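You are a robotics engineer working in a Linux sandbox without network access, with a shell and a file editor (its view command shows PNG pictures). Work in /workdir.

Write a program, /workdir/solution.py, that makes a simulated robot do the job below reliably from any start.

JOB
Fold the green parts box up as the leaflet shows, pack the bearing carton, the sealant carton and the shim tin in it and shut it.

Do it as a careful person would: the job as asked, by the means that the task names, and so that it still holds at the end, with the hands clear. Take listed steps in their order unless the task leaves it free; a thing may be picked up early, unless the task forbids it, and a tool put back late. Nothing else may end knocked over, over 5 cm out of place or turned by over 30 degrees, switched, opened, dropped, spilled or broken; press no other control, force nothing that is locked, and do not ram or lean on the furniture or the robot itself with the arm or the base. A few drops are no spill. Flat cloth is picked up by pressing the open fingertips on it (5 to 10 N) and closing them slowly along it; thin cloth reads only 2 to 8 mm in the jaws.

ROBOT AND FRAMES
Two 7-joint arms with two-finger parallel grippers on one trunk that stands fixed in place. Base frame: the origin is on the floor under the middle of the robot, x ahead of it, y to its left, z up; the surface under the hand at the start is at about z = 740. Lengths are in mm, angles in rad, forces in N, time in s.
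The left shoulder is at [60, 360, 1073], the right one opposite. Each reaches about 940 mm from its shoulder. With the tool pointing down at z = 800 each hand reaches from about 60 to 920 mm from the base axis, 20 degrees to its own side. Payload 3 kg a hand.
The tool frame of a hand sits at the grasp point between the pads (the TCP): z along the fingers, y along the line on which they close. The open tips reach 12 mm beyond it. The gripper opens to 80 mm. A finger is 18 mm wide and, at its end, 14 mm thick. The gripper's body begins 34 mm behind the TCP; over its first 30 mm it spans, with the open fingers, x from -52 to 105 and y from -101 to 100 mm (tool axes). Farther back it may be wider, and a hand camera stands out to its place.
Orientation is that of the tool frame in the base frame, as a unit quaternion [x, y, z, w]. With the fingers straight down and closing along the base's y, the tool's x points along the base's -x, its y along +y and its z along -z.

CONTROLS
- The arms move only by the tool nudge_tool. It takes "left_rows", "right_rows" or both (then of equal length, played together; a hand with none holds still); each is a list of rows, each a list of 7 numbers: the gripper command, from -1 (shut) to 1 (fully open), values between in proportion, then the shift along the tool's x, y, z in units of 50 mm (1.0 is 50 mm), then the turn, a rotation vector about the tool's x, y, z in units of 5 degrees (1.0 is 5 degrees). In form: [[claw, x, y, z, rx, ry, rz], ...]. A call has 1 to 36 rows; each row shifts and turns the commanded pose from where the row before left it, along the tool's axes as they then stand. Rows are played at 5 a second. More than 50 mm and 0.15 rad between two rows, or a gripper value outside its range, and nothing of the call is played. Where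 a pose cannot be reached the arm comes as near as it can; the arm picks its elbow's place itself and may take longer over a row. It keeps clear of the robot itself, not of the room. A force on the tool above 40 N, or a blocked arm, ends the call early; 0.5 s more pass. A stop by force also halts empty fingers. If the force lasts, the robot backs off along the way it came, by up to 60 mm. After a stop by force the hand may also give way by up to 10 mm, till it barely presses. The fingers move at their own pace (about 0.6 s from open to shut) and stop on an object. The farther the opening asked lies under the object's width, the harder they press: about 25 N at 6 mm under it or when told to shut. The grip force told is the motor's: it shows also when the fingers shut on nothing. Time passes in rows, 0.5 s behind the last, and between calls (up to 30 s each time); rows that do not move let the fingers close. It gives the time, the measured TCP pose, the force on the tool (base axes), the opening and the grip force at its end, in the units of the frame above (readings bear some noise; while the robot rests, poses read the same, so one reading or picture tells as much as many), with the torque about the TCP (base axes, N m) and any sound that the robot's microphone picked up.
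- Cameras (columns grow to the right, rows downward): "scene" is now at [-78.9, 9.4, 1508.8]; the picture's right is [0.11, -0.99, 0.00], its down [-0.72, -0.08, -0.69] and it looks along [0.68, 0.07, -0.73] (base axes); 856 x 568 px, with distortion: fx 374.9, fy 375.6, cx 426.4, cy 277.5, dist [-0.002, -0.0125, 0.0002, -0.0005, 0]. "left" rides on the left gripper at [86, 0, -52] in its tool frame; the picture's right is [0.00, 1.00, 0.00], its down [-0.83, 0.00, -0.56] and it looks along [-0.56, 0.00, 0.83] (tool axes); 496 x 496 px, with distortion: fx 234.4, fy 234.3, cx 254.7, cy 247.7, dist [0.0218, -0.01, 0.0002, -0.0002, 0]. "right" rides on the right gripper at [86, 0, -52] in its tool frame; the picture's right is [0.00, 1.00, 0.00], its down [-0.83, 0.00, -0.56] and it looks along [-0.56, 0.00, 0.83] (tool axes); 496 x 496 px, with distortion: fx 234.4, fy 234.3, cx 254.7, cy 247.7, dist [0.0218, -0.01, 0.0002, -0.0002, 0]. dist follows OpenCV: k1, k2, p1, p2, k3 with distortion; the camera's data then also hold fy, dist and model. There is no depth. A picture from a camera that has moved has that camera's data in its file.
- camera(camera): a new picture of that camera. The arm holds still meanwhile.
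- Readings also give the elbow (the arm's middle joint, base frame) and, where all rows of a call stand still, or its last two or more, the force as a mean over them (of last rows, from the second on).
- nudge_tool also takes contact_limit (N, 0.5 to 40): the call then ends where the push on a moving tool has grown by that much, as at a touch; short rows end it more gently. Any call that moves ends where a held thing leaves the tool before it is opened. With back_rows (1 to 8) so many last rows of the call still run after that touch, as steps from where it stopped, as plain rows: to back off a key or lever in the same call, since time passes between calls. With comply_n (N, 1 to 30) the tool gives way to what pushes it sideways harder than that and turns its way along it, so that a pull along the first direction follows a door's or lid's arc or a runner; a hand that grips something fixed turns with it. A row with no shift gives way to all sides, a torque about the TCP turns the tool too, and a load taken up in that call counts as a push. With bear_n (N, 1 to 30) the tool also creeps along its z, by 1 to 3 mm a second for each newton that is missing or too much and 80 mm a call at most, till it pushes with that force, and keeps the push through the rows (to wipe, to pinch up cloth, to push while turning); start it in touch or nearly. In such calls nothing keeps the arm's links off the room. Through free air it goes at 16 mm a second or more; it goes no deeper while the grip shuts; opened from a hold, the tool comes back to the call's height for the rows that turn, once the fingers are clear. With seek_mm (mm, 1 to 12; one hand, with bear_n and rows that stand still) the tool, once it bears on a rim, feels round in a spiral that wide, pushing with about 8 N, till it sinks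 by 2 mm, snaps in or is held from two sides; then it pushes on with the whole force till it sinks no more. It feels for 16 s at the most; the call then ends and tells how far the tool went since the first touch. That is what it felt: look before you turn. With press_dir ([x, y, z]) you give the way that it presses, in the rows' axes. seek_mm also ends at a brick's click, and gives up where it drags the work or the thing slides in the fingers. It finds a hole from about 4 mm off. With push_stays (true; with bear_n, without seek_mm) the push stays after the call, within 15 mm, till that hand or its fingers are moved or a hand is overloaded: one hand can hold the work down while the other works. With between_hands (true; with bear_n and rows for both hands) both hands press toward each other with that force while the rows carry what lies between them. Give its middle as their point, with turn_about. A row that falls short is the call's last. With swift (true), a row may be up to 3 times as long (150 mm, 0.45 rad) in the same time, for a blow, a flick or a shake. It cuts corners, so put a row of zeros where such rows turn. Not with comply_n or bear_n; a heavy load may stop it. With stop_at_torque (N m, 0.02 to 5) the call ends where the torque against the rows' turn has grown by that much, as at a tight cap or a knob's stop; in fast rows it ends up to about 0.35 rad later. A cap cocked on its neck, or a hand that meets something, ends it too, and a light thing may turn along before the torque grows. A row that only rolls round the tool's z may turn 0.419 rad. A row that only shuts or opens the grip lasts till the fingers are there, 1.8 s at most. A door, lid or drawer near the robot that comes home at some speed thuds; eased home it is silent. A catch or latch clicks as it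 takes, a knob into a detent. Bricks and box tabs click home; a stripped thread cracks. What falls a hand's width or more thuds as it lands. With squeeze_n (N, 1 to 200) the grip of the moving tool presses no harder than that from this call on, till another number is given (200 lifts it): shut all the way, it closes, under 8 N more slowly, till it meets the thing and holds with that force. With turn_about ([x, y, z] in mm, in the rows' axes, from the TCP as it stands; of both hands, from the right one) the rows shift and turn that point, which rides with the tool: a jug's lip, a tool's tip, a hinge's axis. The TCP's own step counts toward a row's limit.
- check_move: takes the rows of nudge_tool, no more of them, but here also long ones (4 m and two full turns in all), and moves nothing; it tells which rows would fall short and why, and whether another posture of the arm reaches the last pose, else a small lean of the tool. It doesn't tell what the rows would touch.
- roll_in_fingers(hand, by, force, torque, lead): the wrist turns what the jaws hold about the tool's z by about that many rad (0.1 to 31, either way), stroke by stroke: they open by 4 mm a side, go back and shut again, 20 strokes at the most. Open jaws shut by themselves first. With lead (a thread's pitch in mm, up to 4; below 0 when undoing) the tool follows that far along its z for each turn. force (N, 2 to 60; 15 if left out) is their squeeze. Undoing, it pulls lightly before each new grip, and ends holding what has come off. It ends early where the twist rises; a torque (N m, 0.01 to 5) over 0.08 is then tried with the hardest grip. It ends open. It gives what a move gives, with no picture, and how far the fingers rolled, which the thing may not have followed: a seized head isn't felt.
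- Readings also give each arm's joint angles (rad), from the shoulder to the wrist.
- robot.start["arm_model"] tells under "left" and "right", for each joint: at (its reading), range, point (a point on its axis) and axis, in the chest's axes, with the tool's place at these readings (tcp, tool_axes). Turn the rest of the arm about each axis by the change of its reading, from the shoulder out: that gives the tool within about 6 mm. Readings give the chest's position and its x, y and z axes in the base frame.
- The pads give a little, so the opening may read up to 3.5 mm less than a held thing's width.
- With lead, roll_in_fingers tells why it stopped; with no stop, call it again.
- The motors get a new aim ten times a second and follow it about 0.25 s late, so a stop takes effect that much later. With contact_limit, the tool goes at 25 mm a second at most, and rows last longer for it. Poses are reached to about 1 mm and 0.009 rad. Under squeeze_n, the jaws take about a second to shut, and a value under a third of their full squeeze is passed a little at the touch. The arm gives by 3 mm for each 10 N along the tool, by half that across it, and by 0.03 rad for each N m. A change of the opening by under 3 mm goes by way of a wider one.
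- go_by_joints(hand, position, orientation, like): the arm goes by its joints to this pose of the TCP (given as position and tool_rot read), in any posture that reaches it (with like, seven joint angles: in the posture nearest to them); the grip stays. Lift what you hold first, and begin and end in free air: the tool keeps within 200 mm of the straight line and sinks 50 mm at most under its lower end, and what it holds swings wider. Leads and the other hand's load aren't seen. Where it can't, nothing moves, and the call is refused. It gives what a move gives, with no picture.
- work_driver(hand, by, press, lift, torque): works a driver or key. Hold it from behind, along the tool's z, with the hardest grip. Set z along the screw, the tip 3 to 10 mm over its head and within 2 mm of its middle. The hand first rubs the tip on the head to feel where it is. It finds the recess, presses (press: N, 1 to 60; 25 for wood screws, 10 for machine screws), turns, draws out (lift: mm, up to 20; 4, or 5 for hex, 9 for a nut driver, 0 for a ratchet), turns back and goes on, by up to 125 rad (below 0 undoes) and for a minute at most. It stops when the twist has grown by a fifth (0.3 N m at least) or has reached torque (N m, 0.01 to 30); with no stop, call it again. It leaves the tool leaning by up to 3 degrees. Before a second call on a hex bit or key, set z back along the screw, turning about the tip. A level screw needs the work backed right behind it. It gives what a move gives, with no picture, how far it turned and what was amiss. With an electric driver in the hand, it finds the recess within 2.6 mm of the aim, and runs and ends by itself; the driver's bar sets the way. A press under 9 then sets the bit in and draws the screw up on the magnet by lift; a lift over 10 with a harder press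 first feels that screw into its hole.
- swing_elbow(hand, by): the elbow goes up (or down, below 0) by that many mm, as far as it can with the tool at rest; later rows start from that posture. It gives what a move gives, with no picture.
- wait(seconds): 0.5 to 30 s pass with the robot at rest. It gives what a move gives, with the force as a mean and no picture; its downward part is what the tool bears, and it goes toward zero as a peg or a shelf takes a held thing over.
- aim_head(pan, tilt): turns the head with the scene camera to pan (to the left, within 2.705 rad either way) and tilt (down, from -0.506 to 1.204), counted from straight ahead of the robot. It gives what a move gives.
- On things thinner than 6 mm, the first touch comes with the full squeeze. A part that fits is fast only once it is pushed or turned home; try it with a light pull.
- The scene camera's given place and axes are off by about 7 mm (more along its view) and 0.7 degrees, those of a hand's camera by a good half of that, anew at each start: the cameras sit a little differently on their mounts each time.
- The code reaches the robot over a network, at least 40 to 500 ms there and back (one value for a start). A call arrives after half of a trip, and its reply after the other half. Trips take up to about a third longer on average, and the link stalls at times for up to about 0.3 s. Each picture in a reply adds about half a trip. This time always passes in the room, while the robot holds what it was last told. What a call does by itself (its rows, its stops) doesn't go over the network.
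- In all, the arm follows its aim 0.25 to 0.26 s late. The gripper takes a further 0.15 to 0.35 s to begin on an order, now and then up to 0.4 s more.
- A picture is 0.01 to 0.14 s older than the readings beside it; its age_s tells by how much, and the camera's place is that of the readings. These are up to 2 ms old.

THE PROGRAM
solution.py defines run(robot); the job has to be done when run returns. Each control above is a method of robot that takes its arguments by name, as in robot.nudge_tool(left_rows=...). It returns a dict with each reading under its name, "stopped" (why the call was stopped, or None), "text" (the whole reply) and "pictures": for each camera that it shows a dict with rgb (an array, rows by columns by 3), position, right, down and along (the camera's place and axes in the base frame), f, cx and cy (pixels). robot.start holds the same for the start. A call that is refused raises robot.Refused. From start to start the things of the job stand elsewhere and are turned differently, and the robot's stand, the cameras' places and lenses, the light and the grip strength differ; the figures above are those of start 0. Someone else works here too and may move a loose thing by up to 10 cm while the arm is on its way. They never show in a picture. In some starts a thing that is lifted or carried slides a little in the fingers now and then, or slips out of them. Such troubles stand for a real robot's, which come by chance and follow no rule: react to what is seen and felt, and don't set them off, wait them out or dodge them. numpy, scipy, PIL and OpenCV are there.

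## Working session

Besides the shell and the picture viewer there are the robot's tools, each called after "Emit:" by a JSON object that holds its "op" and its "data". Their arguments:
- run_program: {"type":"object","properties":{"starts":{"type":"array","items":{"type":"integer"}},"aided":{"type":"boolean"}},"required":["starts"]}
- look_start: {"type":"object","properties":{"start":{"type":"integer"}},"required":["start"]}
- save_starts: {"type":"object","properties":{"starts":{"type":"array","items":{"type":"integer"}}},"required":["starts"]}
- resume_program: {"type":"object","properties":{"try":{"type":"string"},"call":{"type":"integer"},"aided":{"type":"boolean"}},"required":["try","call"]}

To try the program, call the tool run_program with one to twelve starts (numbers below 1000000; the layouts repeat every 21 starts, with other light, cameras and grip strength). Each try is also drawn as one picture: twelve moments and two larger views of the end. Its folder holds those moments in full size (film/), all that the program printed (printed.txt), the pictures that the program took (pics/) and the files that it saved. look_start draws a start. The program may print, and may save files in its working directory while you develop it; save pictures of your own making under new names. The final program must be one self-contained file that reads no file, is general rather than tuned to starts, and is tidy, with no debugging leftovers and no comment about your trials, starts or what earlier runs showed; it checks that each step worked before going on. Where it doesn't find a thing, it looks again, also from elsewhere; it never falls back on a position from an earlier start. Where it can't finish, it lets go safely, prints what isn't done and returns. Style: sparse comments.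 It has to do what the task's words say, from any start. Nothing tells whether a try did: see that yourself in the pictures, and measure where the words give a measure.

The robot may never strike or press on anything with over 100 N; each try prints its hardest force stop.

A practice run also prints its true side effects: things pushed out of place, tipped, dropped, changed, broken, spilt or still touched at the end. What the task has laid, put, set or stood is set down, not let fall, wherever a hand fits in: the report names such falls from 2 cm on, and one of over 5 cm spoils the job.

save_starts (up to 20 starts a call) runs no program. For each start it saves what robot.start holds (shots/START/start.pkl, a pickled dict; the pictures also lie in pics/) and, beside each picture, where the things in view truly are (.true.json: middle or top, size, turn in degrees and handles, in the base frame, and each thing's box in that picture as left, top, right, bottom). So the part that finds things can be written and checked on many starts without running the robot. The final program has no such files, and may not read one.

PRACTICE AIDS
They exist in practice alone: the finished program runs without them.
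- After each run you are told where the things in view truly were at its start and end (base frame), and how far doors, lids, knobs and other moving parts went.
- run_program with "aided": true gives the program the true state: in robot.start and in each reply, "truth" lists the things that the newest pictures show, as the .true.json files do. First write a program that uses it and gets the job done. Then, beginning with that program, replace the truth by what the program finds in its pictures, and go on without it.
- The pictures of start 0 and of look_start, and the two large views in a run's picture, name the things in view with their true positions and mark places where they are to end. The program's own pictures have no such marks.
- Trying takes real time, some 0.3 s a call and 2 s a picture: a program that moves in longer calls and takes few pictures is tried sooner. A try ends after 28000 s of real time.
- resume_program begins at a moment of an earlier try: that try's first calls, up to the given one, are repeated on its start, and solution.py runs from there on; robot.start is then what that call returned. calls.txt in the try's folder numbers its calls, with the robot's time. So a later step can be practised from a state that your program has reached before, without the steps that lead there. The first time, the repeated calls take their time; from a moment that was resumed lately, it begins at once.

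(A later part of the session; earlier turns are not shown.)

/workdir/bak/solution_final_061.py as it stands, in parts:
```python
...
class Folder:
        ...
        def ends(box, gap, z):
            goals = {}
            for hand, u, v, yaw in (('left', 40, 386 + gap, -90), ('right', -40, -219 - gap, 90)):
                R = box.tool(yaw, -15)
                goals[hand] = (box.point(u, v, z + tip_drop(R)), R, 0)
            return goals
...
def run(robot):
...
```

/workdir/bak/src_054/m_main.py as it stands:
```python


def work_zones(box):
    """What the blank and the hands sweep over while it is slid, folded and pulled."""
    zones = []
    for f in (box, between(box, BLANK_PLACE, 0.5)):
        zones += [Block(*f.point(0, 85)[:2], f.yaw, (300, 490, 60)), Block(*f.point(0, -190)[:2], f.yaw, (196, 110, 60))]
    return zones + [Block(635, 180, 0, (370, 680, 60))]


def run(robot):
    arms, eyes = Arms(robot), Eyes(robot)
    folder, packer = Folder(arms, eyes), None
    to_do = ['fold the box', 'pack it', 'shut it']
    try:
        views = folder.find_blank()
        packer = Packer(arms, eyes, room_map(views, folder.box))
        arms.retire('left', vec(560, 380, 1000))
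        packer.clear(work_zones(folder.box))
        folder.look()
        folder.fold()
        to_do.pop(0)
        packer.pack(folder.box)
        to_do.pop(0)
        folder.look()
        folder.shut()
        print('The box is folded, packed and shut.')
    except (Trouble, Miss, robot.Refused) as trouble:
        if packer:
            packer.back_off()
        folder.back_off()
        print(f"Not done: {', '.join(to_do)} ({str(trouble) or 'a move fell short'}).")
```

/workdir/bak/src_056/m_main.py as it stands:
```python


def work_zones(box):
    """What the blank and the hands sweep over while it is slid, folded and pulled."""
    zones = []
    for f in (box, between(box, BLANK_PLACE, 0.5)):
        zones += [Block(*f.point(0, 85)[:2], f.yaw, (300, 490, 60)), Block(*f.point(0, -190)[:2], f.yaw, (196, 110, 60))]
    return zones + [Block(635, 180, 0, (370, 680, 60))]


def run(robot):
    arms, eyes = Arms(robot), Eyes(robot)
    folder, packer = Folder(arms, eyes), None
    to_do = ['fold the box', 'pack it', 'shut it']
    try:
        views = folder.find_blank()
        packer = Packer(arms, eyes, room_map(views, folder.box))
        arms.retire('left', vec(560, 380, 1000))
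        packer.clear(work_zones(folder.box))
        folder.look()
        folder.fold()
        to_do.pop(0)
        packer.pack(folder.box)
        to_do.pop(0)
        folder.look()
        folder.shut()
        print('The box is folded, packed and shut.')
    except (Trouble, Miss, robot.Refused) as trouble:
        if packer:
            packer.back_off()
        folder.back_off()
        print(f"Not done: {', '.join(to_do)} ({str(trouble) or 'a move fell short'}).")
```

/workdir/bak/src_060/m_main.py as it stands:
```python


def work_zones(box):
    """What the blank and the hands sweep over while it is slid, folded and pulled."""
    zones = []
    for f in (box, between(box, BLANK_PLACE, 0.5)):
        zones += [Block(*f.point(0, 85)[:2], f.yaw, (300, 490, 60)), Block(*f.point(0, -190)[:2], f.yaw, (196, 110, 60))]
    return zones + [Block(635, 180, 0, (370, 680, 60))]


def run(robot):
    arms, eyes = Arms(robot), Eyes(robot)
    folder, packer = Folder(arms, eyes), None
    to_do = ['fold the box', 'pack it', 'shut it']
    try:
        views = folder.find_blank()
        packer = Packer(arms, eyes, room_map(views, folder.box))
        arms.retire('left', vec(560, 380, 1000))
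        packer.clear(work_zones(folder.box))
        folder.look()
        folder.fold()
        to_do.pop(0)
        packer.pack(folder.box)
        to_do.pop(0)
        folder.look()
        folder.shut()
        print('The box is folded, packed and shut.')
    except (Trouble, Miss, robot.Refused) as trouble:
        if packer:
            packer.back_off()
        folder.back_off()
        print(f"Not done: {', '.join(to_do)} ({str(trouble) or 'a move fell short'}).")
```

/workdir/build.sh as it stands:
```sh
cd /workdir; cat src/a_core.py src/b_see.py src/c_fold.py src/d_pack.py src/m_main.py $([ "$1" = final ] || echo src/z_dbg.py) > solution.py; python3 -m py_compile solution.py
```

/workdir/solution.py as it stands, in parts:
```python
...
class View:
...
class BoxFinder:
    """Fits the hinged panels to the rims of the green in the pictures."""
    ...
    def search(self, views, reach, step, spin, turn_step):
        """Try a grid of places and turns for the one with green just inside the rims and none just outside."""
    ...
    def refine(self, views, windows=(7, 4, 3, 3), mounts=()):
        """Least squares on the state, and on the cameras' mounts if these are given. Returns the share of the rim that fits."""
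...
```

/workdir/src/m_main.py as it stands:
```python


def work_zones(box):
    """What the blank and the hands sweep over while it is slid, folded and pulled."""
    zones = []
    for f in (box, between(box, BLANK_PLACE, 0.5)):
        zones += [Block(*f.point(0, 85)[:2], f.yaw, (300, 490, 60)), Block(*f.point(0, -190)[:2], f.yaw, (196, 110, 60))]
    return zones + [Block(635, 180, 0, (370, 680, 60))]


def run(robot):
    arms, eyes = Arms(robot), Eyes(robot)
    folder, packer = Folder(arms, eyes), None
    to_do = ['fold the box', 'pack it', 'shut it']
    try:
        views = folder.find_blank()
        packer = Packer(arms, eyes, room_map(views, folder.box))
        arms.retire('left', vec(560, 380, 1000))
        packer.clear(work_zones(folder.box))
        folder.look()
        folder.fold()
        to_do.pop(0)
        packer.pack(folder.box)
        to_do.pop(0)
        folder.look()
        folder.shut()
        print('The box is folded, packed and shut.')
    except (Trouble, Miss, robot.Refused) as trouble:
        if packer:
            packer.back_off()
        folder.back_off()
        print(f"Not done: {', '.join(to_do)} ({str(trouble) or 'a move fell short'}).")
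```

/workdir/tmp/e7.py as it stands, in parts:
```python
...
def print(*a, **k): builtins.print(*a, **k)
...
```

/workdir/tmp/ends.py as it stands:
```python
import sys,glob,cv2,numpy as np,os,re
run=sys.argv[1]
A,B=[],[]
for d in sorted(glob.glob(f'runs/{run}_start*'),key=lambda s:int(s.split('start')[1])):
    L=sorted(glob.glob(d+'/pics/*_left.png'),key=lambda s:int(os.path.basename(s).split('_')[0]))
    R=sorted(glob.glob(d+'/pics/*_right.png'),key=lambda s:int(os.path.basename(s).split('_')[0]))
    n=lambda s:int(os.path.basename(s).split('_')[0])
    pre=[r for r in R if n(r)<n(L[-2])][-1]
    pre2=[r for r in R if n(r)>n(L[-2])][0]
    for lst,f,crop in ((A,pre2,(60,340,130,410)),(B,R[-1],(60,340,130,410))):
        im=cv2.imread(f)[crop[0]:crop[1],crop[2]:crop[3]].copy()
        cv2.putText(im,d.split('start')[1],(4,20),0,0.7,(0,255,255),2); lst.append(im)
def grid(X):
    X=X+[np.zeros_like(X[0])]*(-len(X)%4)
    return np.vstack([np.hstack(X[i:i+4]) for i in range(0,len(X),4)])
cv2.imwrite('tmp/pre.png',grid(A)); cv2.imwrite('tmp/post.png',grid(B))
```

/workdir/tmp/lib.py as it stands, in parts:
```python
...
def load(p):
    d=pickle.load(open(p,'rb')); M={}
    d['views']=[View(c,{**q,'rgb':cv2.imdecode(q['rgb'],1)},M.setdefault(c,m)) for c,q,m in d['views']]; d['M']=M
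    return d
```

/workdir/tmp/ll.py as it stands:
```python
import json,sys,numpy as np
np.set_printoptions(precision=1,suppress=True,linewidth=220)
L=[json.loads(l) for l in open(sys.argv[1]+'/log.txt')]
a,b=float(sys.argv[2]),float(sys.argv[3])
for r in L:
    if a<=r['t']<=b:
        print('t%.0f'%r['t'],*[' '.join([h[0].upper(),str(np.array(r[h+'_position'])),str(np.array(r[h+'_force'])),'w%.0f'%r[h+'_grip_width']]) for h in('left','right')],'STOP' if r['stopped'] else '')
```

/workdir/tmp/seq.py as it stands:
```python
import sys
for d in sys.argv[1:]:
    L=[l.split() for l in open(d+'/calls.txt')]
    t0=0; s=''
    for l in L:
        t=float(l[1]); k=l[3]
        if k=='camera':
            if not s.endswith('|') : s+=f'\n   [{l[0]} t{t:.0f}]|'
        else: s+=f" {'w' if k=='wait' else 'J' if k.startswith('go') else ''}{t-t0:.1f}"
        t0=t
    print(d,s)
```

```bash
cd /workdir
sed -n 230,250p runs/061_start55/calls.txt; ls runs/061_start55/film runs/061_start55/pics | tr '\n' ' '; python3 tmp/ll.py runs/060_start45 545 572 | cut -c1-220
```

```text
230 525.3 s nudge_tool
231 529.0 s nudge_tool
232 529.2 s camera
233 529.3 s camera
234 533.7 s nudge_tool
235 537.3 s nudge_tool
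236 539.8 s nudge_tool
237 541.0 s nudge_tool
238 543.4 s nudge_tool
239 545.4 s nudge_tool
240 546.2 s nudge_tool
241 547.4 s nudge_tool
242 548.8 s nudge_tool
243 555.8 s nudge_tool
244 557.0 s nudge_tool
245 558.1 s nudge_tool
246 559.5 s nudge_tool
247 563.1 s nudge_tool
248 566.7 s nudge_tool
249 566.8 s camera
250 567.0 s camera
runs/061_start55/film: 00_0s.png 01_32s.png 02_70s.png 03_109s.png 04_153s.png 05_219s.png 06_350s.png 07_487s.png 08_638s.png 09_752s.png 10_882s.png 11_984s.png  runs/061_start55/pics: 000_left.json 000_left.png 000_right.json 000_right.png 000_scene.json 000_scene.png 001_scene.json 001_scene.png 002_left.json 002_left.png 003_right.json 003_right.png 006_left.json 006_left.png 007_right.json 007_right.png 009_left.json 009_left.png 010_right.json 010_right.png 013_left.json 013_left.png 014_right.json 014_right.png 019_right.json 019_right.png 021_right.json 021_right.png 040_right.json 040_right.png 043_right.json 043_right.png 062_right.json 062_right.png 066_left.json 066_left.png 067_right.json 067_right.png 080_left.json 080_left.png 081_right.json 081_right.png 093_left.json 093_left.png 094_right.json 094_right.png 122_left.json 122_left.png 123_right.json 123_right.png 149_left.json 149_left.png 150_right.json 150_right.png 169_left.json 169_left.png 170_right.json 170_right.png 190_left.json 190_left.png 191_right.json 191_right.png 212_left.json 212_left.png 213_right.json 213_right.png 264_left.json 264_left.png 265_right.json 265_right.png 276_left.json 276_left.png 277_right.json 277_right.png 294_left.json 294_left.png 295_right.json 295_right.png 320_left.json 320_left.png 321_right.json 321_right.png 344_left.json 344_left.png 345_right.json 345_right.png 355_left.json 355_left.png 356_right.json 356_right.png 379_left.json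 379_left.png 380_right.json 380_right.png 399_left.json 399_left.png 400_right.json 400_right.png 403_right.json 403_right.png 405_right.json 405_right.png 419_right.json 419_right.png 421_right.json 421_right.png 435_right.json 435_right.png 437_right.json 437_right.png 450_right.json 450_right.png 453_left.json 453_left.png 454_right.json 454_right.png 470_left.json 470_left.png 471_right.json 471_right.png t547 L [697.5 249.3 758. ] [-0.5 -0.9 28.7] w0 R [499.4 201.2 762.1] [0.  0.4 0. ] w0 
t548 L [697.5 249.3 758. ] [-0.9 -1.  27.3] w0 R [501.9 206.6 760.1] [ 0.6  0.9 -0.8] w0 
t549 L [697.5 249.3 758. ] [-0.3 -1.3 28.4] w0 R [504.2 207.6 754.1] [ 0.4  0.  -0.7] w0 
t550 L [697.4 249.3 758. ] [ 0.5 -1.3 26.8] w0 R [504.9 206.9 751.8] [-9.  -6.   5.8] w0 
t557 L [697.5 249.3 758. ] [-0.5 -2.1 27.4] w0 R [547.7 204.7 776.9] [-0.3  0.6 -0.9] w0 
t559 L [697.5 249.3 758. ] [ 0.4 -1.5 28.3] w0 R [505.2 207.3 776.7] [-0.5 -0.4 -0.3] w0 
t561 L [697.5 249.3 758. ] [-0.3 -1.8 28.4] w0 R [507.3 199.2 757.3] [ 0.4 -0.6  0.2] w0 
t562 L [697.5 249.3 758. ] [-0.4 -2.  27.1] w0 R [510.9 200.7 758.4] [-0.9 -0.2 -0.1] w0 
t567 L [697.5 249.3 758. ] [-2.  -1.1 28. ] w0 R [591.7 197.4 783.5] [-0.1  0.   0. ] w0 
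t568 L [696.  250.3 856.8] [0.  0.3 0.1] w0 R [592.1 197.7 783. ] [-0.6  0.3  0.3] w0 
t570 L [696.1 250.  856.5] [ 0.4 -0.7 -0.7] w0 R [592.1 196.2 869.9] [ 0.5  0.1 -0.1] w0 
t572 L [694.2 314.4 854.4] [ 0.2 -0.4 -0.1] w0 R [591.8  47.6 869.2] [-0.7  0.  -0.3] w0 
```

```bash
cd /workdir && python3 - <<'E'
import cv2,numpy as np
d='runs/061_start55/'
a=[cv2.imread(d+f'pics/{n}.png') for n in ('066_left','067_right','080_left','081_right','093_left','094_right')]
a=[cv2.resize(x,(372,372)) for x in a]
top=np.vstack([np.hstack(a[0::2]),np.hstack(a[1::2])])
cv2.imwrite('tmp/m.png',top)
E
grep -h -o "stops so far[^\\]*" runs/056_start32/log.txt | sort | uniq -c | head; grep -h "  ! " runs/05[46]_start*/dbg.txt runs/060_start*/dbg.txt 2>/dev/null | grep -v click | cut -c1-200 | head -20
```

```text
      3 stops so far": "1, the hardest at 40 N", "stopped in row 12 (right hand)": "the force on the tool changed by as much as was asked; the commanded pose now lies on the row's line, as far along as the tool got"}
      1 stops so far": "1, the hardest at 40 N", "stopped in row 5 (right hand)": "the force on the tool passed its limit at 40 N (the readings are from after the stop); the commanded pose is now the measured one"}
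      1 stops so far": "1, the hardest at 40 N", "stopped in row 6 (right hand)": "the force on the tool changed by as much as was asked; the commanded pose now lies on the row's line, as far along as the tool got"}
      5 stops so far: 1, the hardest at 40 N
      1 stops so far: 1, the hardest at 40 N", "t": 1001.7, "left_position": [520.8, 379.1, 1019.7], "left_tool_rot": [0.003, 1.0, 0.001, 0.0], "left_force": [-0.1, 0.6, 0.1], "left_ft_torque": [-0.01, -0.02, 0.01], "left_grip_width": 79.6, "left_grasp_force": 0.1, "left_joint angles": [-0.077, -0.194, 0.035, 2.429, 0.007, 0.904, -0.052], "left_elbow": [80.9, 359.8, 1400.6], "right_position": [613.2, -235.8, 824.9], "right_tool_rot": [-0.706, 0.708, 0.002, -0.001], "right_force": [-0.1, -1.0, 0.0], "right_ft_torque": [0.02, -0.01, 0.0], "right_grip_width": 79.8, "right_grasp_force": 0.0, "right_joint angles": [-0.524, 0.614, 0.73, 2.112, -0.67, 0.663, -0.901], "right_elbow": [289.6, -428.8, 1293.6], "right joints allow a turn about the tool's z of": [4.014, -2.967], "chest position": [0.0, -0.1, 1073.1], "head pan, tilt": [0.145, 0.806], "stops so far": "1, the hardest at 40 N"}
      1 stops so far: 1, the hardest at 40 N", "t": 1004.7, "left_position": [520.9, 379.2, 1019.7], "left_tool_rot": [0.003, 1.0, 0.001, 0.0], "left_force": [0.4, -0.7, 0.3], "left_ft_torque": [0.0, -0.01, -0.01], "left_grip_width": 79.6, "left_grasp_force": 0.0, "left_joint angles": [-0.077, -0.194, 0.035, 2.429, 0.007, 0.904, -0.052], "left_elbow": [80.9, 359.8, 1400.6], "right_position": [612.8, -234.6, 783.8], "right_tool_rot": [0.708, -0.706, -0.002, 0.001], "right_force": [0.4, 0.1, 0.0], "right_ft_torque": [0.05, -0.01, 0.02], "right_grip_width": 56.1, "right_grasp_force": 0.0, "right_joint angles": [-0.457, 0.698, 0.648, 2.086, -0.744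, 0.606, -0.859], "right_elbow": [308.1, -428.3, 1272.7], "right joints allow a turn about the tool's z of": [4.014, -2.967], "chest position": [0.2, -0.2, 1073.1], "head pan, tilt": [0.145, 0.806], "stops so far": "1, the hardest at 40 N"}
      1 stops so far: 1, the hardest at 40 N", "t": 1006.8, "left_position": [521.0, 379.3, 1019.7], "left_tool_rot": [0.003, 1.0, 0.001, 0.0], "left_force": [1.0, 0.8, 0.7], "left_ft_torque": [0.02, 0.02, -0.02], "left_grip_width": 79.6, "left_grasp_force": 0.0, "left_joint angles": [-0.077, -0.194, 0.035, 2.429, 0.007, 0.904, -0.052], "left_elbow": [80.9, 359.8, 1400.6], "right_position": [612.6, -233.8, 759.7], "right_tool_rot": [0.708, -0.706, -0.002, 0.001], "right_force": [0.2, 0.1, 0.4], "right_ft_torque": [0.0, 0.02, 0.01], "right_grip_width": 56.1, "right_grasp_force": 0.2, "right_joint angles": [-0.435, 0.756, 0.616, 2.061, -0.799, 0.583, -0.822], "right_elbow": [320.4, -428.8, 1255.7], "right joints allow a turn about the tool's z of": [4.014, -2.967], "chest position": [0.2, -0.1, 1073.1], "head pan, tilt": [0.145, 0.806], "stops so far": "1, the hardest at 40 N"}
      1 stops so far: 1, the hardest at 40 N", "t": 1008.8, "left_position": [520.9, 379.2, 1019.7], "left_tool_rot": [0.003, 1.0, 0.001, 0.0], "left_force": [0.4, 0.7, 1.3], "left_mean force": [0.04, -0.19, -0.12], "left_ft_torque": [0.02, 0.0, 0.01], "left_grip_width": 79.6, "left_grasp_force": 0.1, "left_joint angles": [-0.077, -0.194, 0.035, 2.429, 0.007, 0.904, -0.052], "left_elbow": [80.9, 359.8, 1400.6], "right_position": [612.6, -234.0, 759.7], "right_tool_rot": [0.708, -0.706, -0.002, 0.001], "right_force": [-0.4, -0.3, 0.7], "right_mean force": [-0.11, 0.06, -0.08], "right_ft_torque": [0.02, -0.01, -0.01], "right_grip_width": 31.4, "right_grasp_force":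 30.7, "right_joint angles": [-0.436, 0.756, 0.616, 2.061, -0.801, 0.581, -0.822], "right_elbow": [320.4, -428.8, 1255.7], "right joints allow a turn about the tool's z of": [4.014, -2.967], "chest position": [0.1, -0.1, 1073.1], "head pan, tilt": [0.145, 0.806], "stops so far": "1, the hardest at 40 N"}
      1 stops so far: 1, the hardest at 40 N", "t": 1010.5, "left_position": [520.9, 379.2, 1019.7], "left_tool_rot": [0.003, 1.0, 0.001, 0.0], "left_force": [0.3, 0.4, 0.8], "left_mean force": [-0.13, -0.13, -0.17], "left_ft_torque": [0.01, 0.0, -0.01], "left_grip_width": 79.6, "left_grasp_force": 0.1, "left_joint angles": [-0.077, -0.194, 0.035, 2.429, 0.007, 0.904, -0.052], "left_elbow": [80.9, 359.8, 1400.6], "right_position": [612.6, -234.0, 759.7], "right_tool_rot": [0.708, -0.706, -0.002, 0.001], "right_force": [0.7, -0.2, -0.5], "right_mean force": [-0.22, -0.1, -0.05], "right_ft_torque": [0.0, -0.02, -0.02], "right_grip_width": 31.4, "right_grasp_force": 30.9, "right_joint angles": [-0.436, 0.756, 0.616, 2.061, -0.801, 0.581, -0.822], "right_elbow": [320.4, -428.8, 1255.7], "right joints allow a turn about the tool's z of": [4.014, -2.967], "chest position": [0.1, -0.1, 1073.1], "head pan, tilt": [0.145, 0.806], "stops so far": "1, the hardest at 40 N"}
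      1 stops so far: 1, the hardest at 40 N", "t": 1012.2, "left_position": [521.0, 379.1, 1019.7], "left_tool_rot": [0.003, 1.0, 0.001, 0.0], "left_force": [-0.7, 1.0, 0.0], "left_ft_torque": [0.0, 0.0, 0.01], "left_grip_width": 79.6, "left_grasp_force": 0.0, "left_joint angles": [-0.077, -0.194, 0.035, 2.429, 0.007, 0.906, -0.052], "left_elbow": [80.9, 359.8, 1400.6], "right_position": [612.0, -234.4, 828.5], "right_tool_rot": [0.708, -0.706, -0.001, 0.0], "right_force": [0.6, -0.1, -0.3], "right_ft_torque": [0.02, 0.05, -0.02], "right_grip_width": 31.4, "right_grasp_force": 30.5, "right_joint angles": [-0.531, 0.606, 0.74, 2.119, -0.668, 0.665, -0.904], "right_elbow": [288.9, -430.1, 1299.2], "right joints allow a turn about the tool's z of": [4.014, -2.967], "chest position": [0.2, -0.1, 1073.1], "head pan, tilt": [0.145, 0.806], "stops so far": "1, the hardest at 40 N"}
  lean 18 z769.9 w9.1 0  lean 27 z769.5 w9.2 0  ! t532 stopped in row 5 (right hand): the force on the tool passed its limit at 40 N (the readings are from after the stop); the commanded pose is now t
```

View /workdir/tmp/m.png

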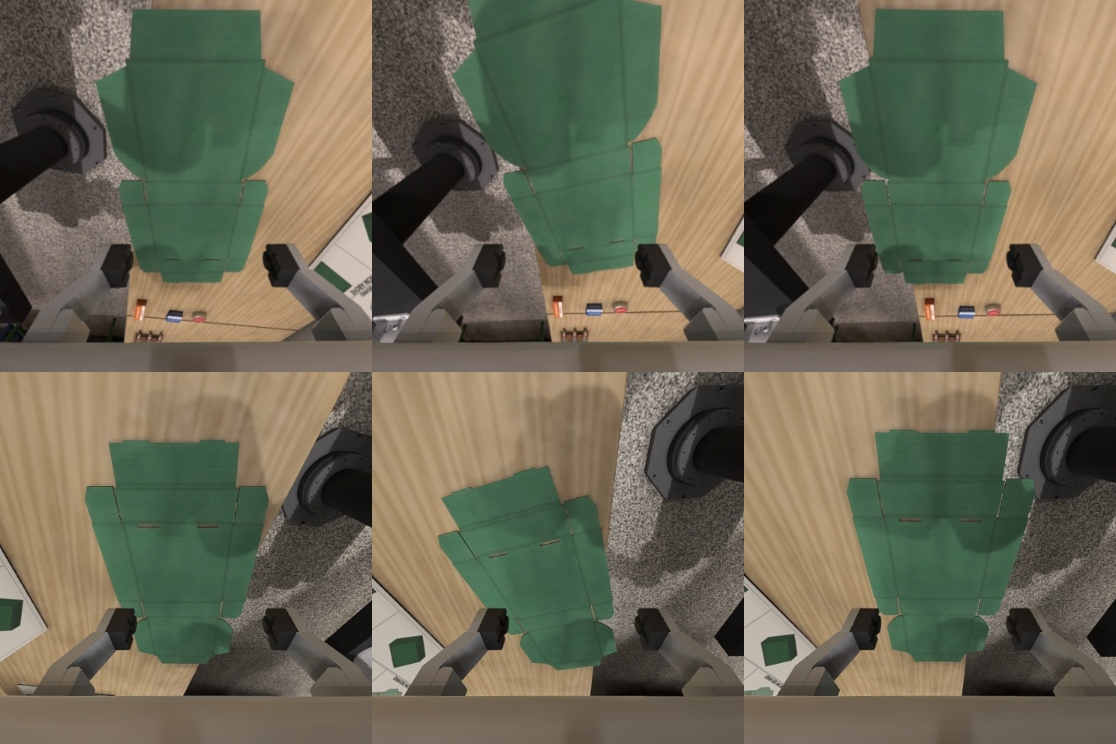

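```bash
cd /workdir && cat > tmp/t30.py <<'E'
import sys,json,cv2,numpy as np
sys.path.insert(0,'/workdir')
from solution import *
def V(d,n):
    j=json.load(open(f'{d}/pics/{n}.json')); j['rgb']=cv2.imread(f'{d}/pics/{n}.png')[...,::-1]
    return View(n.split('_')[1],j,np.zeros(6))
d='runs/061_start55'
for ns in (('013_left','014_right'),('066_left','067_right'),('080_left','081_right'),('093_left','094_right')):
    f=BoxFinder(); f.state[:3]=690,170,5
    vs=[V(d,n) for n in ns]
    f.search(vs,140,14,30,5); f.search(vs,18,6,6,2); q=f.refine(vs,(11,7,5,4,3))
    print(ns,f.state[:3].round(1),round(q,2))
E
python3 tmp/t30.py; python3 tmp/ll.py runs/060_start42 0 200 | cut -c1-160 | sed -n 45,75p
```

```text
('013_left', '014_right') [696.4 172.5  13.3] 0.62
('066_left', '067_right') [696.9 180.5  12.8] 0.41
('080_left', '081_right') [695.4 183.5  12.5] 0.37
('093_left', '094_right') [638.8 126.6  -2.6] 0.49
t112 L [ 559.5  380.3 1001.2] [-0.3 -0.7 -0.1] w80 R [ 611.5 -227.4  789.9] [-0.6 -1.1 -1. ] w31 
t113 L [ 559.6  380.2 1001.3] [1.  0.5 0.1] w80 R [ 611.8 -227.7  773.7] [-1.   1.  -0.5] w31 
t116 L [ 559.6  380.3 1001.2] [0.6 0.  0. ] w80 R [ 612.  -227.9  759.8] [ 0.9  0.8 -0.7] w31 STOP
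t118 L [ 559.6  380.2 1001.2] [ 0.2 -0.5 -0.2] w80 R [ 612.  -227.9  759.8] [ 0.2 -0.1 -0.4] w42 
t120 L [ 559.9  380.1 1001. ] [ 0.8  0.  -1. ] w80 R [ 611.8 -228.   834.5] [ 0.5 -0.6  0.1] w42 
t124 L [ 559.5  380.3 1001.3] [-0.2 -1.  -0.1] w80 R [ 639.8 -140.5 1000.3] [-0.3 -0.6  0. ] w80 
t130 L [749.4 430.5 960.8] [-0.1 -0.1 -0.4] w80 R [ 639.9 -140.7 1000.4] [0.3 0.  0. ] w80 
t133 L [749.4 430.7 960.8] [ 0.1  0.1 -0.5] w80 R [652.5  99.  960.6] [ 0.1 -1.  -0.2] w80 
t138 L [831.7 574.5 767.6] [-0.2  0.2 -0.2] w0 R [581.2  -3.4 764.5] [ 0.5  0.1 -0.6] w0 
t139 L [832.4 572.2 758.8] [ 0.  -1.   0.5] w0 R [581.8  -3.7 757.1] [ 1.1  0.7 -0.2] w0 
t141 L [829.7 563.8 757.3] [2.  4.9 0.2] w0 R [584.    5.3 756.1] [ 0.  -4.7  1.1] w0 
t144 L [693.1 515.3 757.4] [ 1.4  5.6 -0.4] w0 R [592.2 -86.4 755.6] [-1.3 -5.   0.7] w0 
t146 L [693.4 519.3 757.1] [-0.1  0.3  0. ] w0 R [591.8 -91.9 756.8] [ 0.2 -0.2 -0.6] w0 
t147 L [692.9 521.7 851.3] [-0.1  0.2 -1.5] w0 R [592.3 -96.2 851.2] [ 1.  -0.6  0.3] w0 
t150 L [648.  363.  959.9] [ 0.   0.8 -0.7] w80 R [592.3 -95.8 851.1] [-0.1  0.5 -0.9] w0 
t152 L [647.5 363.9 959.5] [-0.2 -0.7  0.1] w80 R [636.1  20.6 960.8] [ 0.6 -0.6  0.3] w80 
t157 L [647.4 363.9 959.4] [0.2 0.7 0. ] w80 R [477.2  77.7 849.3] [ 0.4 -1.2  0.4] w0 
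t161 L [671.9 170.4 769.4] [0.3 0.4 0.4] w0 R [477.3  77.5 849.4] [-0.2  0.1  0.5] w0 
t162 L [672.3 171.6 759.8] [-0.1 -0.7  2. ] w0 R [477.4  77.6 849.3] [-0.6  0.5 -0.7] w0 
t164 L [671.9 171.8 757.2] [-0.4 -2.1 28.1] w0 R [477.   77.3 849.5] [-0.1  0.1  0.1] w0 
t166 L [671.9 171.8 757.2] [ 1.3 -1.5 26.9] w0 R [476.9 113.2 760. ] [0.5 0.2 0.3] w0 
t168 L [671.9 171.8 757.2] [ 0.1 -1.4 27.5] w0 R [478.2 113.4 753.8] [0.5 0.1 0.3] w0 
t169 L [671.9 171.8 757.2] [ 0.6 -0.4 28.1] w0 R [484.5 112.4 752.7] [-0.5 -0.3  0. ] w0 
t176 L [672.  171.8 757.2] [ 1.  -1.1 26.6] w0 R [497.1 106.  781.4] [-7.3 -1.  -1.1] w0 
t177 L [672.  171.8 757.2] [ 1.3 -1.7 27.4] w0 R [485.6 106.1 783.5] [ 0.2 -1.2 -0.6] w0 
t179 L [672.  171.8 757.2] [ 0.  -1.2 27.3] w0 R [483.9 109.5 756.7] [-0.7  0.2  0.1] w0 
t180 L [672.  171.8 757.2] [ 1.1 -2.2 28.4] w0 R [487.  108.  756.7] [-1.  -1.   0.3] w0 
t186 L [672.  171.8 757.2] [-0.3 -0.8 27.6] w0 R [506.5 107.8 786.8] [-5.3 -0.4 -1.7] w0 
t190 L [672.1 171.6 757.2] [ 0.7 -2.  28.1] w0 R [580.8  86.9 781.4] [-6.7  1.  15.4] w0 
t197 L [672.1 171.6 757.1] [ 0.3 -1.1 29.5] w0 R [582.   86.6 779.4] [-2.   1.2 11.7] w0 
```

```bash
cd /workdir && python3 tmp/ll.py runs/056_start32 516 545 | cut -c1-160; echo; python3 tmp/ll.py runs/060_start49 512 560 | cut -c1-160; echo; grep -h "lean" runs/05[6]_start*/dbg.txt runs/060_start*/dbg.txt | grep -v take | sed -e 's/  lean//g' -e 's/ w[0-9.]* [02]/,/g' | cut -c1-110
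```

```text
t517 L [625.1 255.4 840.3] [-0.4 -0.3 -0.3] w0 R [638.6  39.1 770.9] [ 0.4 -0.1 -1.3] w10 
t519 L [625.1 255.4 840.3] [-1.2  0.7 -0.7] w0 R [638.6  39.1 770.8] [ 0.3 -1.2 -1. ] w9 
t520 L [625.1 255.4 840.3] [-0.8 -0.1  0.5] w0 R [638.7  39.1 770.8] [-0.8  0.2 -0.3] w9 
t522 L [625.1 255.4 840.3] [ 0.3 -0.3  0.1] w0 R [638.7  39.1 770.8] [ 0.4  0.  -0.3] w9 
t524 L [624.9 255.4 840.3] [ 0.1 -0.2  0. ] w0 R [639.4  39.4 770. ] [-4.9 -4.4 16.2] w9 
t525 L [624.9 255.4 840.3] [-0.3  0.7 -0.3] w0 R [639.4  39.4 769.9] [-2.7 -2.8 17.9] w9 
t526 L [624.9 255.4 840.3] [0.2 0.1 0.8] w0 R [639.5  39.4 769.9] [-2.5 -2.4 17.1] w9 
t529 L [624.8 255.4 840.4] [ 0.6  0.  -0.7] w0 R [639.5  39.4 769.5] [-2.2 -0.8 26.7] w9 
t530 L [624.8 255.4 840.4] [ 0.7  0.4 -0.6] w0 R [639.5  39.5 769.3] [-1.8 -0.4 25.4] w9 
t532 L [625.3 255.4 840. ] [0.9 0.8 0.4] w0 R [639.2  39.  764.7] [-0.7 -0.4  2.4] w9 STOP
t536 L [625.2 255.4 840. ] [-0.6 -0.2 -0.4] w0 R [639.2  39.1 764.7] [ 0.8  0.8 -0.5] w9 
t541 L [624.7 255.2 840.5] [ 0.6 -0.4  0. ] w0 R [639.5  39.2 764.6] [-4.8 -5.6 29.6] w9 
t545 L [624.7 255.3 840.5] [0.2 0.6 0.2] w0 R [639.7  39.4 764.6] [-3.4 -4.3 28.8] w9 

t513 L [623.  254.3 839.5] [0.4 0.  0.8] w0 R [639.   36.3 769.4] [-4.1 -4.2 16.9] w9 
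t514 L [623.  254.3 839.5] [ 0.2  0.6 -0.6] w0 R [639.   36.3 769.3] [-1.3 -2.  16.9] w9 
t516 L [623.  254.2 839.5] [-0.3 -0.2  0. ] w0 R [639.   36.4 769.3] [-1.3 -1.7 17.4] w9 
t518 L [622.9 254.3 839.5] [-0.5  0.1 -0.1] w0 R [639.   36.8 765.2] [-1.2 -1.6 20.6] w9 
t519 L [622.9 254.3 839.5] [-0.6  0.  -0.5] w0 R [639.1  36.8 765.2] [-0.8 -1.1 19.7] w9 
t521 L [622.7 254.2 839.9] [-0.1  0.5  0.1] w0 R [639.1  36.8 764.7] [-2.8 -1.8 30.9] w9 
t525 L [622.7 254.2 839.9] [-0.9  0.   0.1] w0 R [639.1  36.8 764.2] [-2.4 -2.2 30.2] w9 
t526 L [622.7 254.2 839.8] [ 1.  -0.4  0.2] w0 R [639.1  36.7 764.1] [ 1.8  0.1 31.9] w9 
t530 L [622.7 254.2 839.8] [-0.1 -0.5 -0.2] w0 R [639.1  36.6 763.8] [ 0.9 -0.1 32.2] w9 
t531 L [622.6 254.2 839.9] [0.3 0.  0. ] w0 R [639.1  36.6 763.7] [-0.9 -2.2 37.1] w9 
t534 L [622.6 254.2 839.9] [ 0.3 -0.7 -0.2] w0 R [639.2  36.5 763.6] [ 0.5 -1.  35. ] w9 
t535 L [622.7 254.1 839.9] [0.2 0.6 0.3] w0 R [639.1  36.3 762.6] [ 0.4 -2.5 33.8] w10 
t539 L [622.7 254.2 839.8] [ 0.2 -0.2  0.6] w0 R [639.1  36.3 762.5] [ 0.5  0.5 31.1] w10 
t541 L [623.2 254.3 839.4] [0.4 0.7 0. ] w0 R [638.6  36.1 765.6] [-0.1  0.5 -0.1] w10 
t543 L [623.2 254.2 839.4] [-0.2  0.3  1. ] w0 R [638.6  36.1 765.5] [-0.5 -0.1 -1.5] w16 
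t544 L [623.1 254.3 839.5] [-0.2  0.  -0.2] w0 R [638.9  36.4 763. ] [-1.  -0.4  3.6] w16 
t547 L [622.8 254.2 839.7] [-0.4 -0.4 -0.3] w0 R [639.3  37.4 762.7] [-1.2  0.7 20.4] w16 
t548 L [622.8 254.2 839.7] [ 1.2 -0.5 -0.1] w0 R [639.3  37.3 762.7] [-1.5  0.3 20.7] w16 
t550 L [622.7 254.3 839.8] [-0.2 -0.4  0.1] w0 R [639.4  38.  761.8] [ 0.6  1.3 27.7] w16 
t551 L [622.7 254.3 839.8] [ 0.7 -0.3 -0.3] w0 R [639.4  38.  761.8] [-0.3  1.2 28.4] w16 
t553 L [622.6 254.3 839.9] [ 0.6 -0.2  0.1] w0 R [639.4  38.2 761.7] [-2.5 -1.1 34.3] w16 
t559 L [622.6 254.3 839.9] [ 0.2 -0.2 -0.2] w0 R [639.5  38.2 761.7] [-2.5 -1.  33.5] w16 
t560 L [622.7 254.3 839.9] [0.3 0.5 0. ] w0 R [639.5  38.2 761.7] [-0.8  0.7 33.3] w16 

 18 z764.6, 24 z764.2,  ! t475 heard: click, click
 32 z762.7, 19 z762.9, 30 z761.7, 33 z761.6, 34 z761.6,t516 L9 q0.94 [641.5 127.3   1. ] err [-0.5  0.3 -0. ] 
 15 z764.9, 26 z764.3,  ! t503 heard: click, click
 30 z762.8, 19 z762.8, 28 z761.6, 32 z761.5, 32 z761.5,t546 L9 q0.88 [636.9 129.3   3. ] err [-0.1  1.3 -0. ] 
 13 z767.0, 23 z764.4, 31 z763.7,  ! t450 heard: click, click
 18 z763.0, 27 z762.1, 31 z761.7, 35 z761.6,t488 L9 q0.90 [639.8 129.8   4.7] err [-0.2  1.8  0.7] IW=91/90
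 18 z769.9, 27 z769.5,  ! t532 stopped in row 5 (right hand): the force on the tool passed its limit at 40 N (
 2 z764.7, 30 z764.6, 31 z764.5, 35 z764.2,t569 L9 q0.86 [634.1 134.3   2.7] err [ 0.1  0.3 -0.3] WT=55/38 IW=
 16 z770.1, 25 z769.4, 26 z765.4, 34 z764.2, 32 z763.7, 34 z763.2,  ! t644 heard: click, click
 17 z762.5, 29 z761.7, 32 z761.6, 32 z761.5,t685 L10 q0.95 [634.8 136.1   2.4] err [-0.2  1.1 -0.6] IW=91/90
 11 z764.9, 26 z764.5, 31 z763.5,  ! t596 heard: click, click
 16 z762.7, 28 z761.7, 33 z761.6, 35 z761.5,t636 L11 q0.91 [639.  131.3   2.7] err [ 0.   0.3 -0.3] IW=91/91
 16 z764.8, 25 z764.3,  ! t448 heard: click, click
 28 z762.7, 20 z762.7, 28 z761.8, 32 z761.6, 33 z761.6,t488 L9 q0.93 [638.9 132.5   4.5] err [-0.1  1.5  0.5] 
 14 z766.2, 24 z764.7, 32 z764.3, 30 z763.7,  ! t473 heard: click, click
 34 z762.7, 19 z762.6, 26 z762.0, 32 z761.8, 34 z761.8,t514 L9 q0.94 [635.3 129.5   2.3] err [-0.7  0.5  0.3] 
 16 z764.7, 25 z764.2,  ! t481 heard: click, click
 32 z762.6, 17 z762.9, 29 z761.8, 32 z761.7, 34 z761.6,t525 L9 q0.93 [636.8 132.1   3.3] err [-0.2  1.1 -0.7] 
 13 z764.6, 27 z764.2, 30 z762.8,  ! t488 heard: click, click
 19 z762.8, 26 z761.7, 33 z761.5, 34 z761.4,t527 L9 q0.91 [637.9 126.4   2.5] err [-0.1 -0.6 -0.5] IW=91/90
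 15 z766.9, 26 z764.8, 29 z764.5, 33 z763.5, 33 z762.7,  ! t576 heard: click, click
 21 z762.7, 27 z761.7, 32 z761.6, 34 z761.6,t614 L10 q0.89 [633.4 127.7   3.2] err [ 0.4 -0.3  0.2] IW=91/90
 17 z769.6, 18 z764.8, 31 z764.7, 34 z764.3, 36 z763.8, 34 z763.4,t570 L9 q0.92 [637.3 129.4   3.9] err [-0.7 
 19 z769.9, 26 z768.7, 26 z765.3, 30 z763.5, 33 z762.8,  ! t607 heard: click, click
 20 z762.8, 26 z762.0, 34 z761.7, 34 z761.6,t644 L10 q0.93 [635.9 129.8   3.9] err [-1.1  0.8 -0.1] IW=91/91
 20 z764.8, 26 z764.5, 30 z762.9,  ! t462 heard: click, click
 20 z762.8, 28 z761.9, 34 z761.6, 33 z761.6,t499 L9 q0.94 [631.6 128.    2.7] err [-1.4 -0.  -0.3] IW=91/91
 20 z764.7, 25 z764.3,  ! t504 heard: click, click
 30 z762.6, 19 z762.8, 26 z761.8, 35 z761.5, 34 z761.5,t547 L9 q0.92 [637.7 128.3   3.2] err [-0.3  0.3  0.2] 
 17 z764.5, 26 z764.2,  ! t448 heard: click, click
 29 z762.8, 20 z762.8, 28 z761.8, 33 z761.7, 36 z761.6,t489 L9 q0.92 [637.5 130.7   3.3] err [-0.5  0.7  0.3] 
 17 z764.7, 25 z764.0,  ! t449 heard: click, click
 32 z762.7, 18 z762.7, 30 z761.8, 34 z761.7, 34 z761.6,t494 L9 q0.93 [639.2 128.4   2.4] err [ 0.2  0.4 -0.6] 
 16 z765.0, 26 z764.6, 29 z762.8,  ! t466 heard: click, click
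 18 z762.8, 27 z762.1, 34 z761.6, 33 z761.6,t504 L9 q0.95 [637.8 131.    3.3] err [-0.2  1.   0.3] IW=91/90
 17 z770.0, 20 z767.3, 32 z764.6, 31 z764.0, 36 z763.6, 32 z763.2,t470 L9 q0.92 [639.2 130.4   3.6] err [ 0.2 
 13 z763.6,  ! t491 heard: click, click
 26 z762.6, 20 z762.8, 26 z762.4, 31 z761.6, 33 z761.6,t527 L10 q0.93 [638.4 129.4   3.4] err [0.4 1.4 0.4] IW
 14 z764.8, 23 z764.5, 31 z763.2,  ! t536 heard: click, click
 18 z762.8, 26 z762.0, 34 z761.8, 35 z761.7,t577 L9 q0.94 [638.3 128.3   3.5] err [-0.7  0.3 -0.5] IW=91/90
 16 z764.6, 26 z764.2,  ! t508 heard: click, click
 29 z762.8, 16 z762.8, 27 z762.0, 33 z761.6, 34 z761.5,t549 L9 q0.92 [639.2 131.9   4.6] err [-0.8  1.9  0.6] 
 17 z769.3, 21 z765.2, 31 z764.7, 32 z764.1, 37 z763.7,  ! t535 heard: click, click
 34 z762.6, 20 z762.7, 28 z761.8, 34 z761.7, 33 z761.7,t577 L9 q0.93 [632.8 128.6   3. ] err [-1.2  0.6  0. ] 
 12 z765.2, 25 z764.7, 30 z764.4, 34 z763.3,  ! t452 heard: click, click
 20 z762.8, 28 z762.0, 30 z761.8, 34 z761.8,t490 L9 q0.93 [636.2 130.    2. ] err [0.2 1.  0. ] IW=91/91
 14 z764.5, 25 z764.4, 32 z763.9, 32 z762.6,  ! t526 heard: click, click
 19 z762.8, 26 z762.0, 32 z761.7, 34 z761.6,t566 L9 q0.91 [640.  130.6   3.4] err [-0.   2.6 -0.6] IW=91/91
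 16 z764.6, 27 z764.0,  ! t454 heard: click, click
 29 z762.9, 20 z762.8, 26 z762.3, 34 z761.7, 36 z761.6,t496 L9 q0.94 [637.  128.6   3. ] err [ 0.  -0.4 -0. ] 
 17 z764.6, 26 z764.3,  ! t511 heard: click, click
 32 z762.8, 21 z762.7, 27 z761.9, 33 z761.7, 34 z761.7,t553 L10 q0.93 [645.1 130.4   2.9] err [ 0.1  0.4 -0.1]
```

```bash
cd /workdir
sh build.sh
```

```text
(no output)
```

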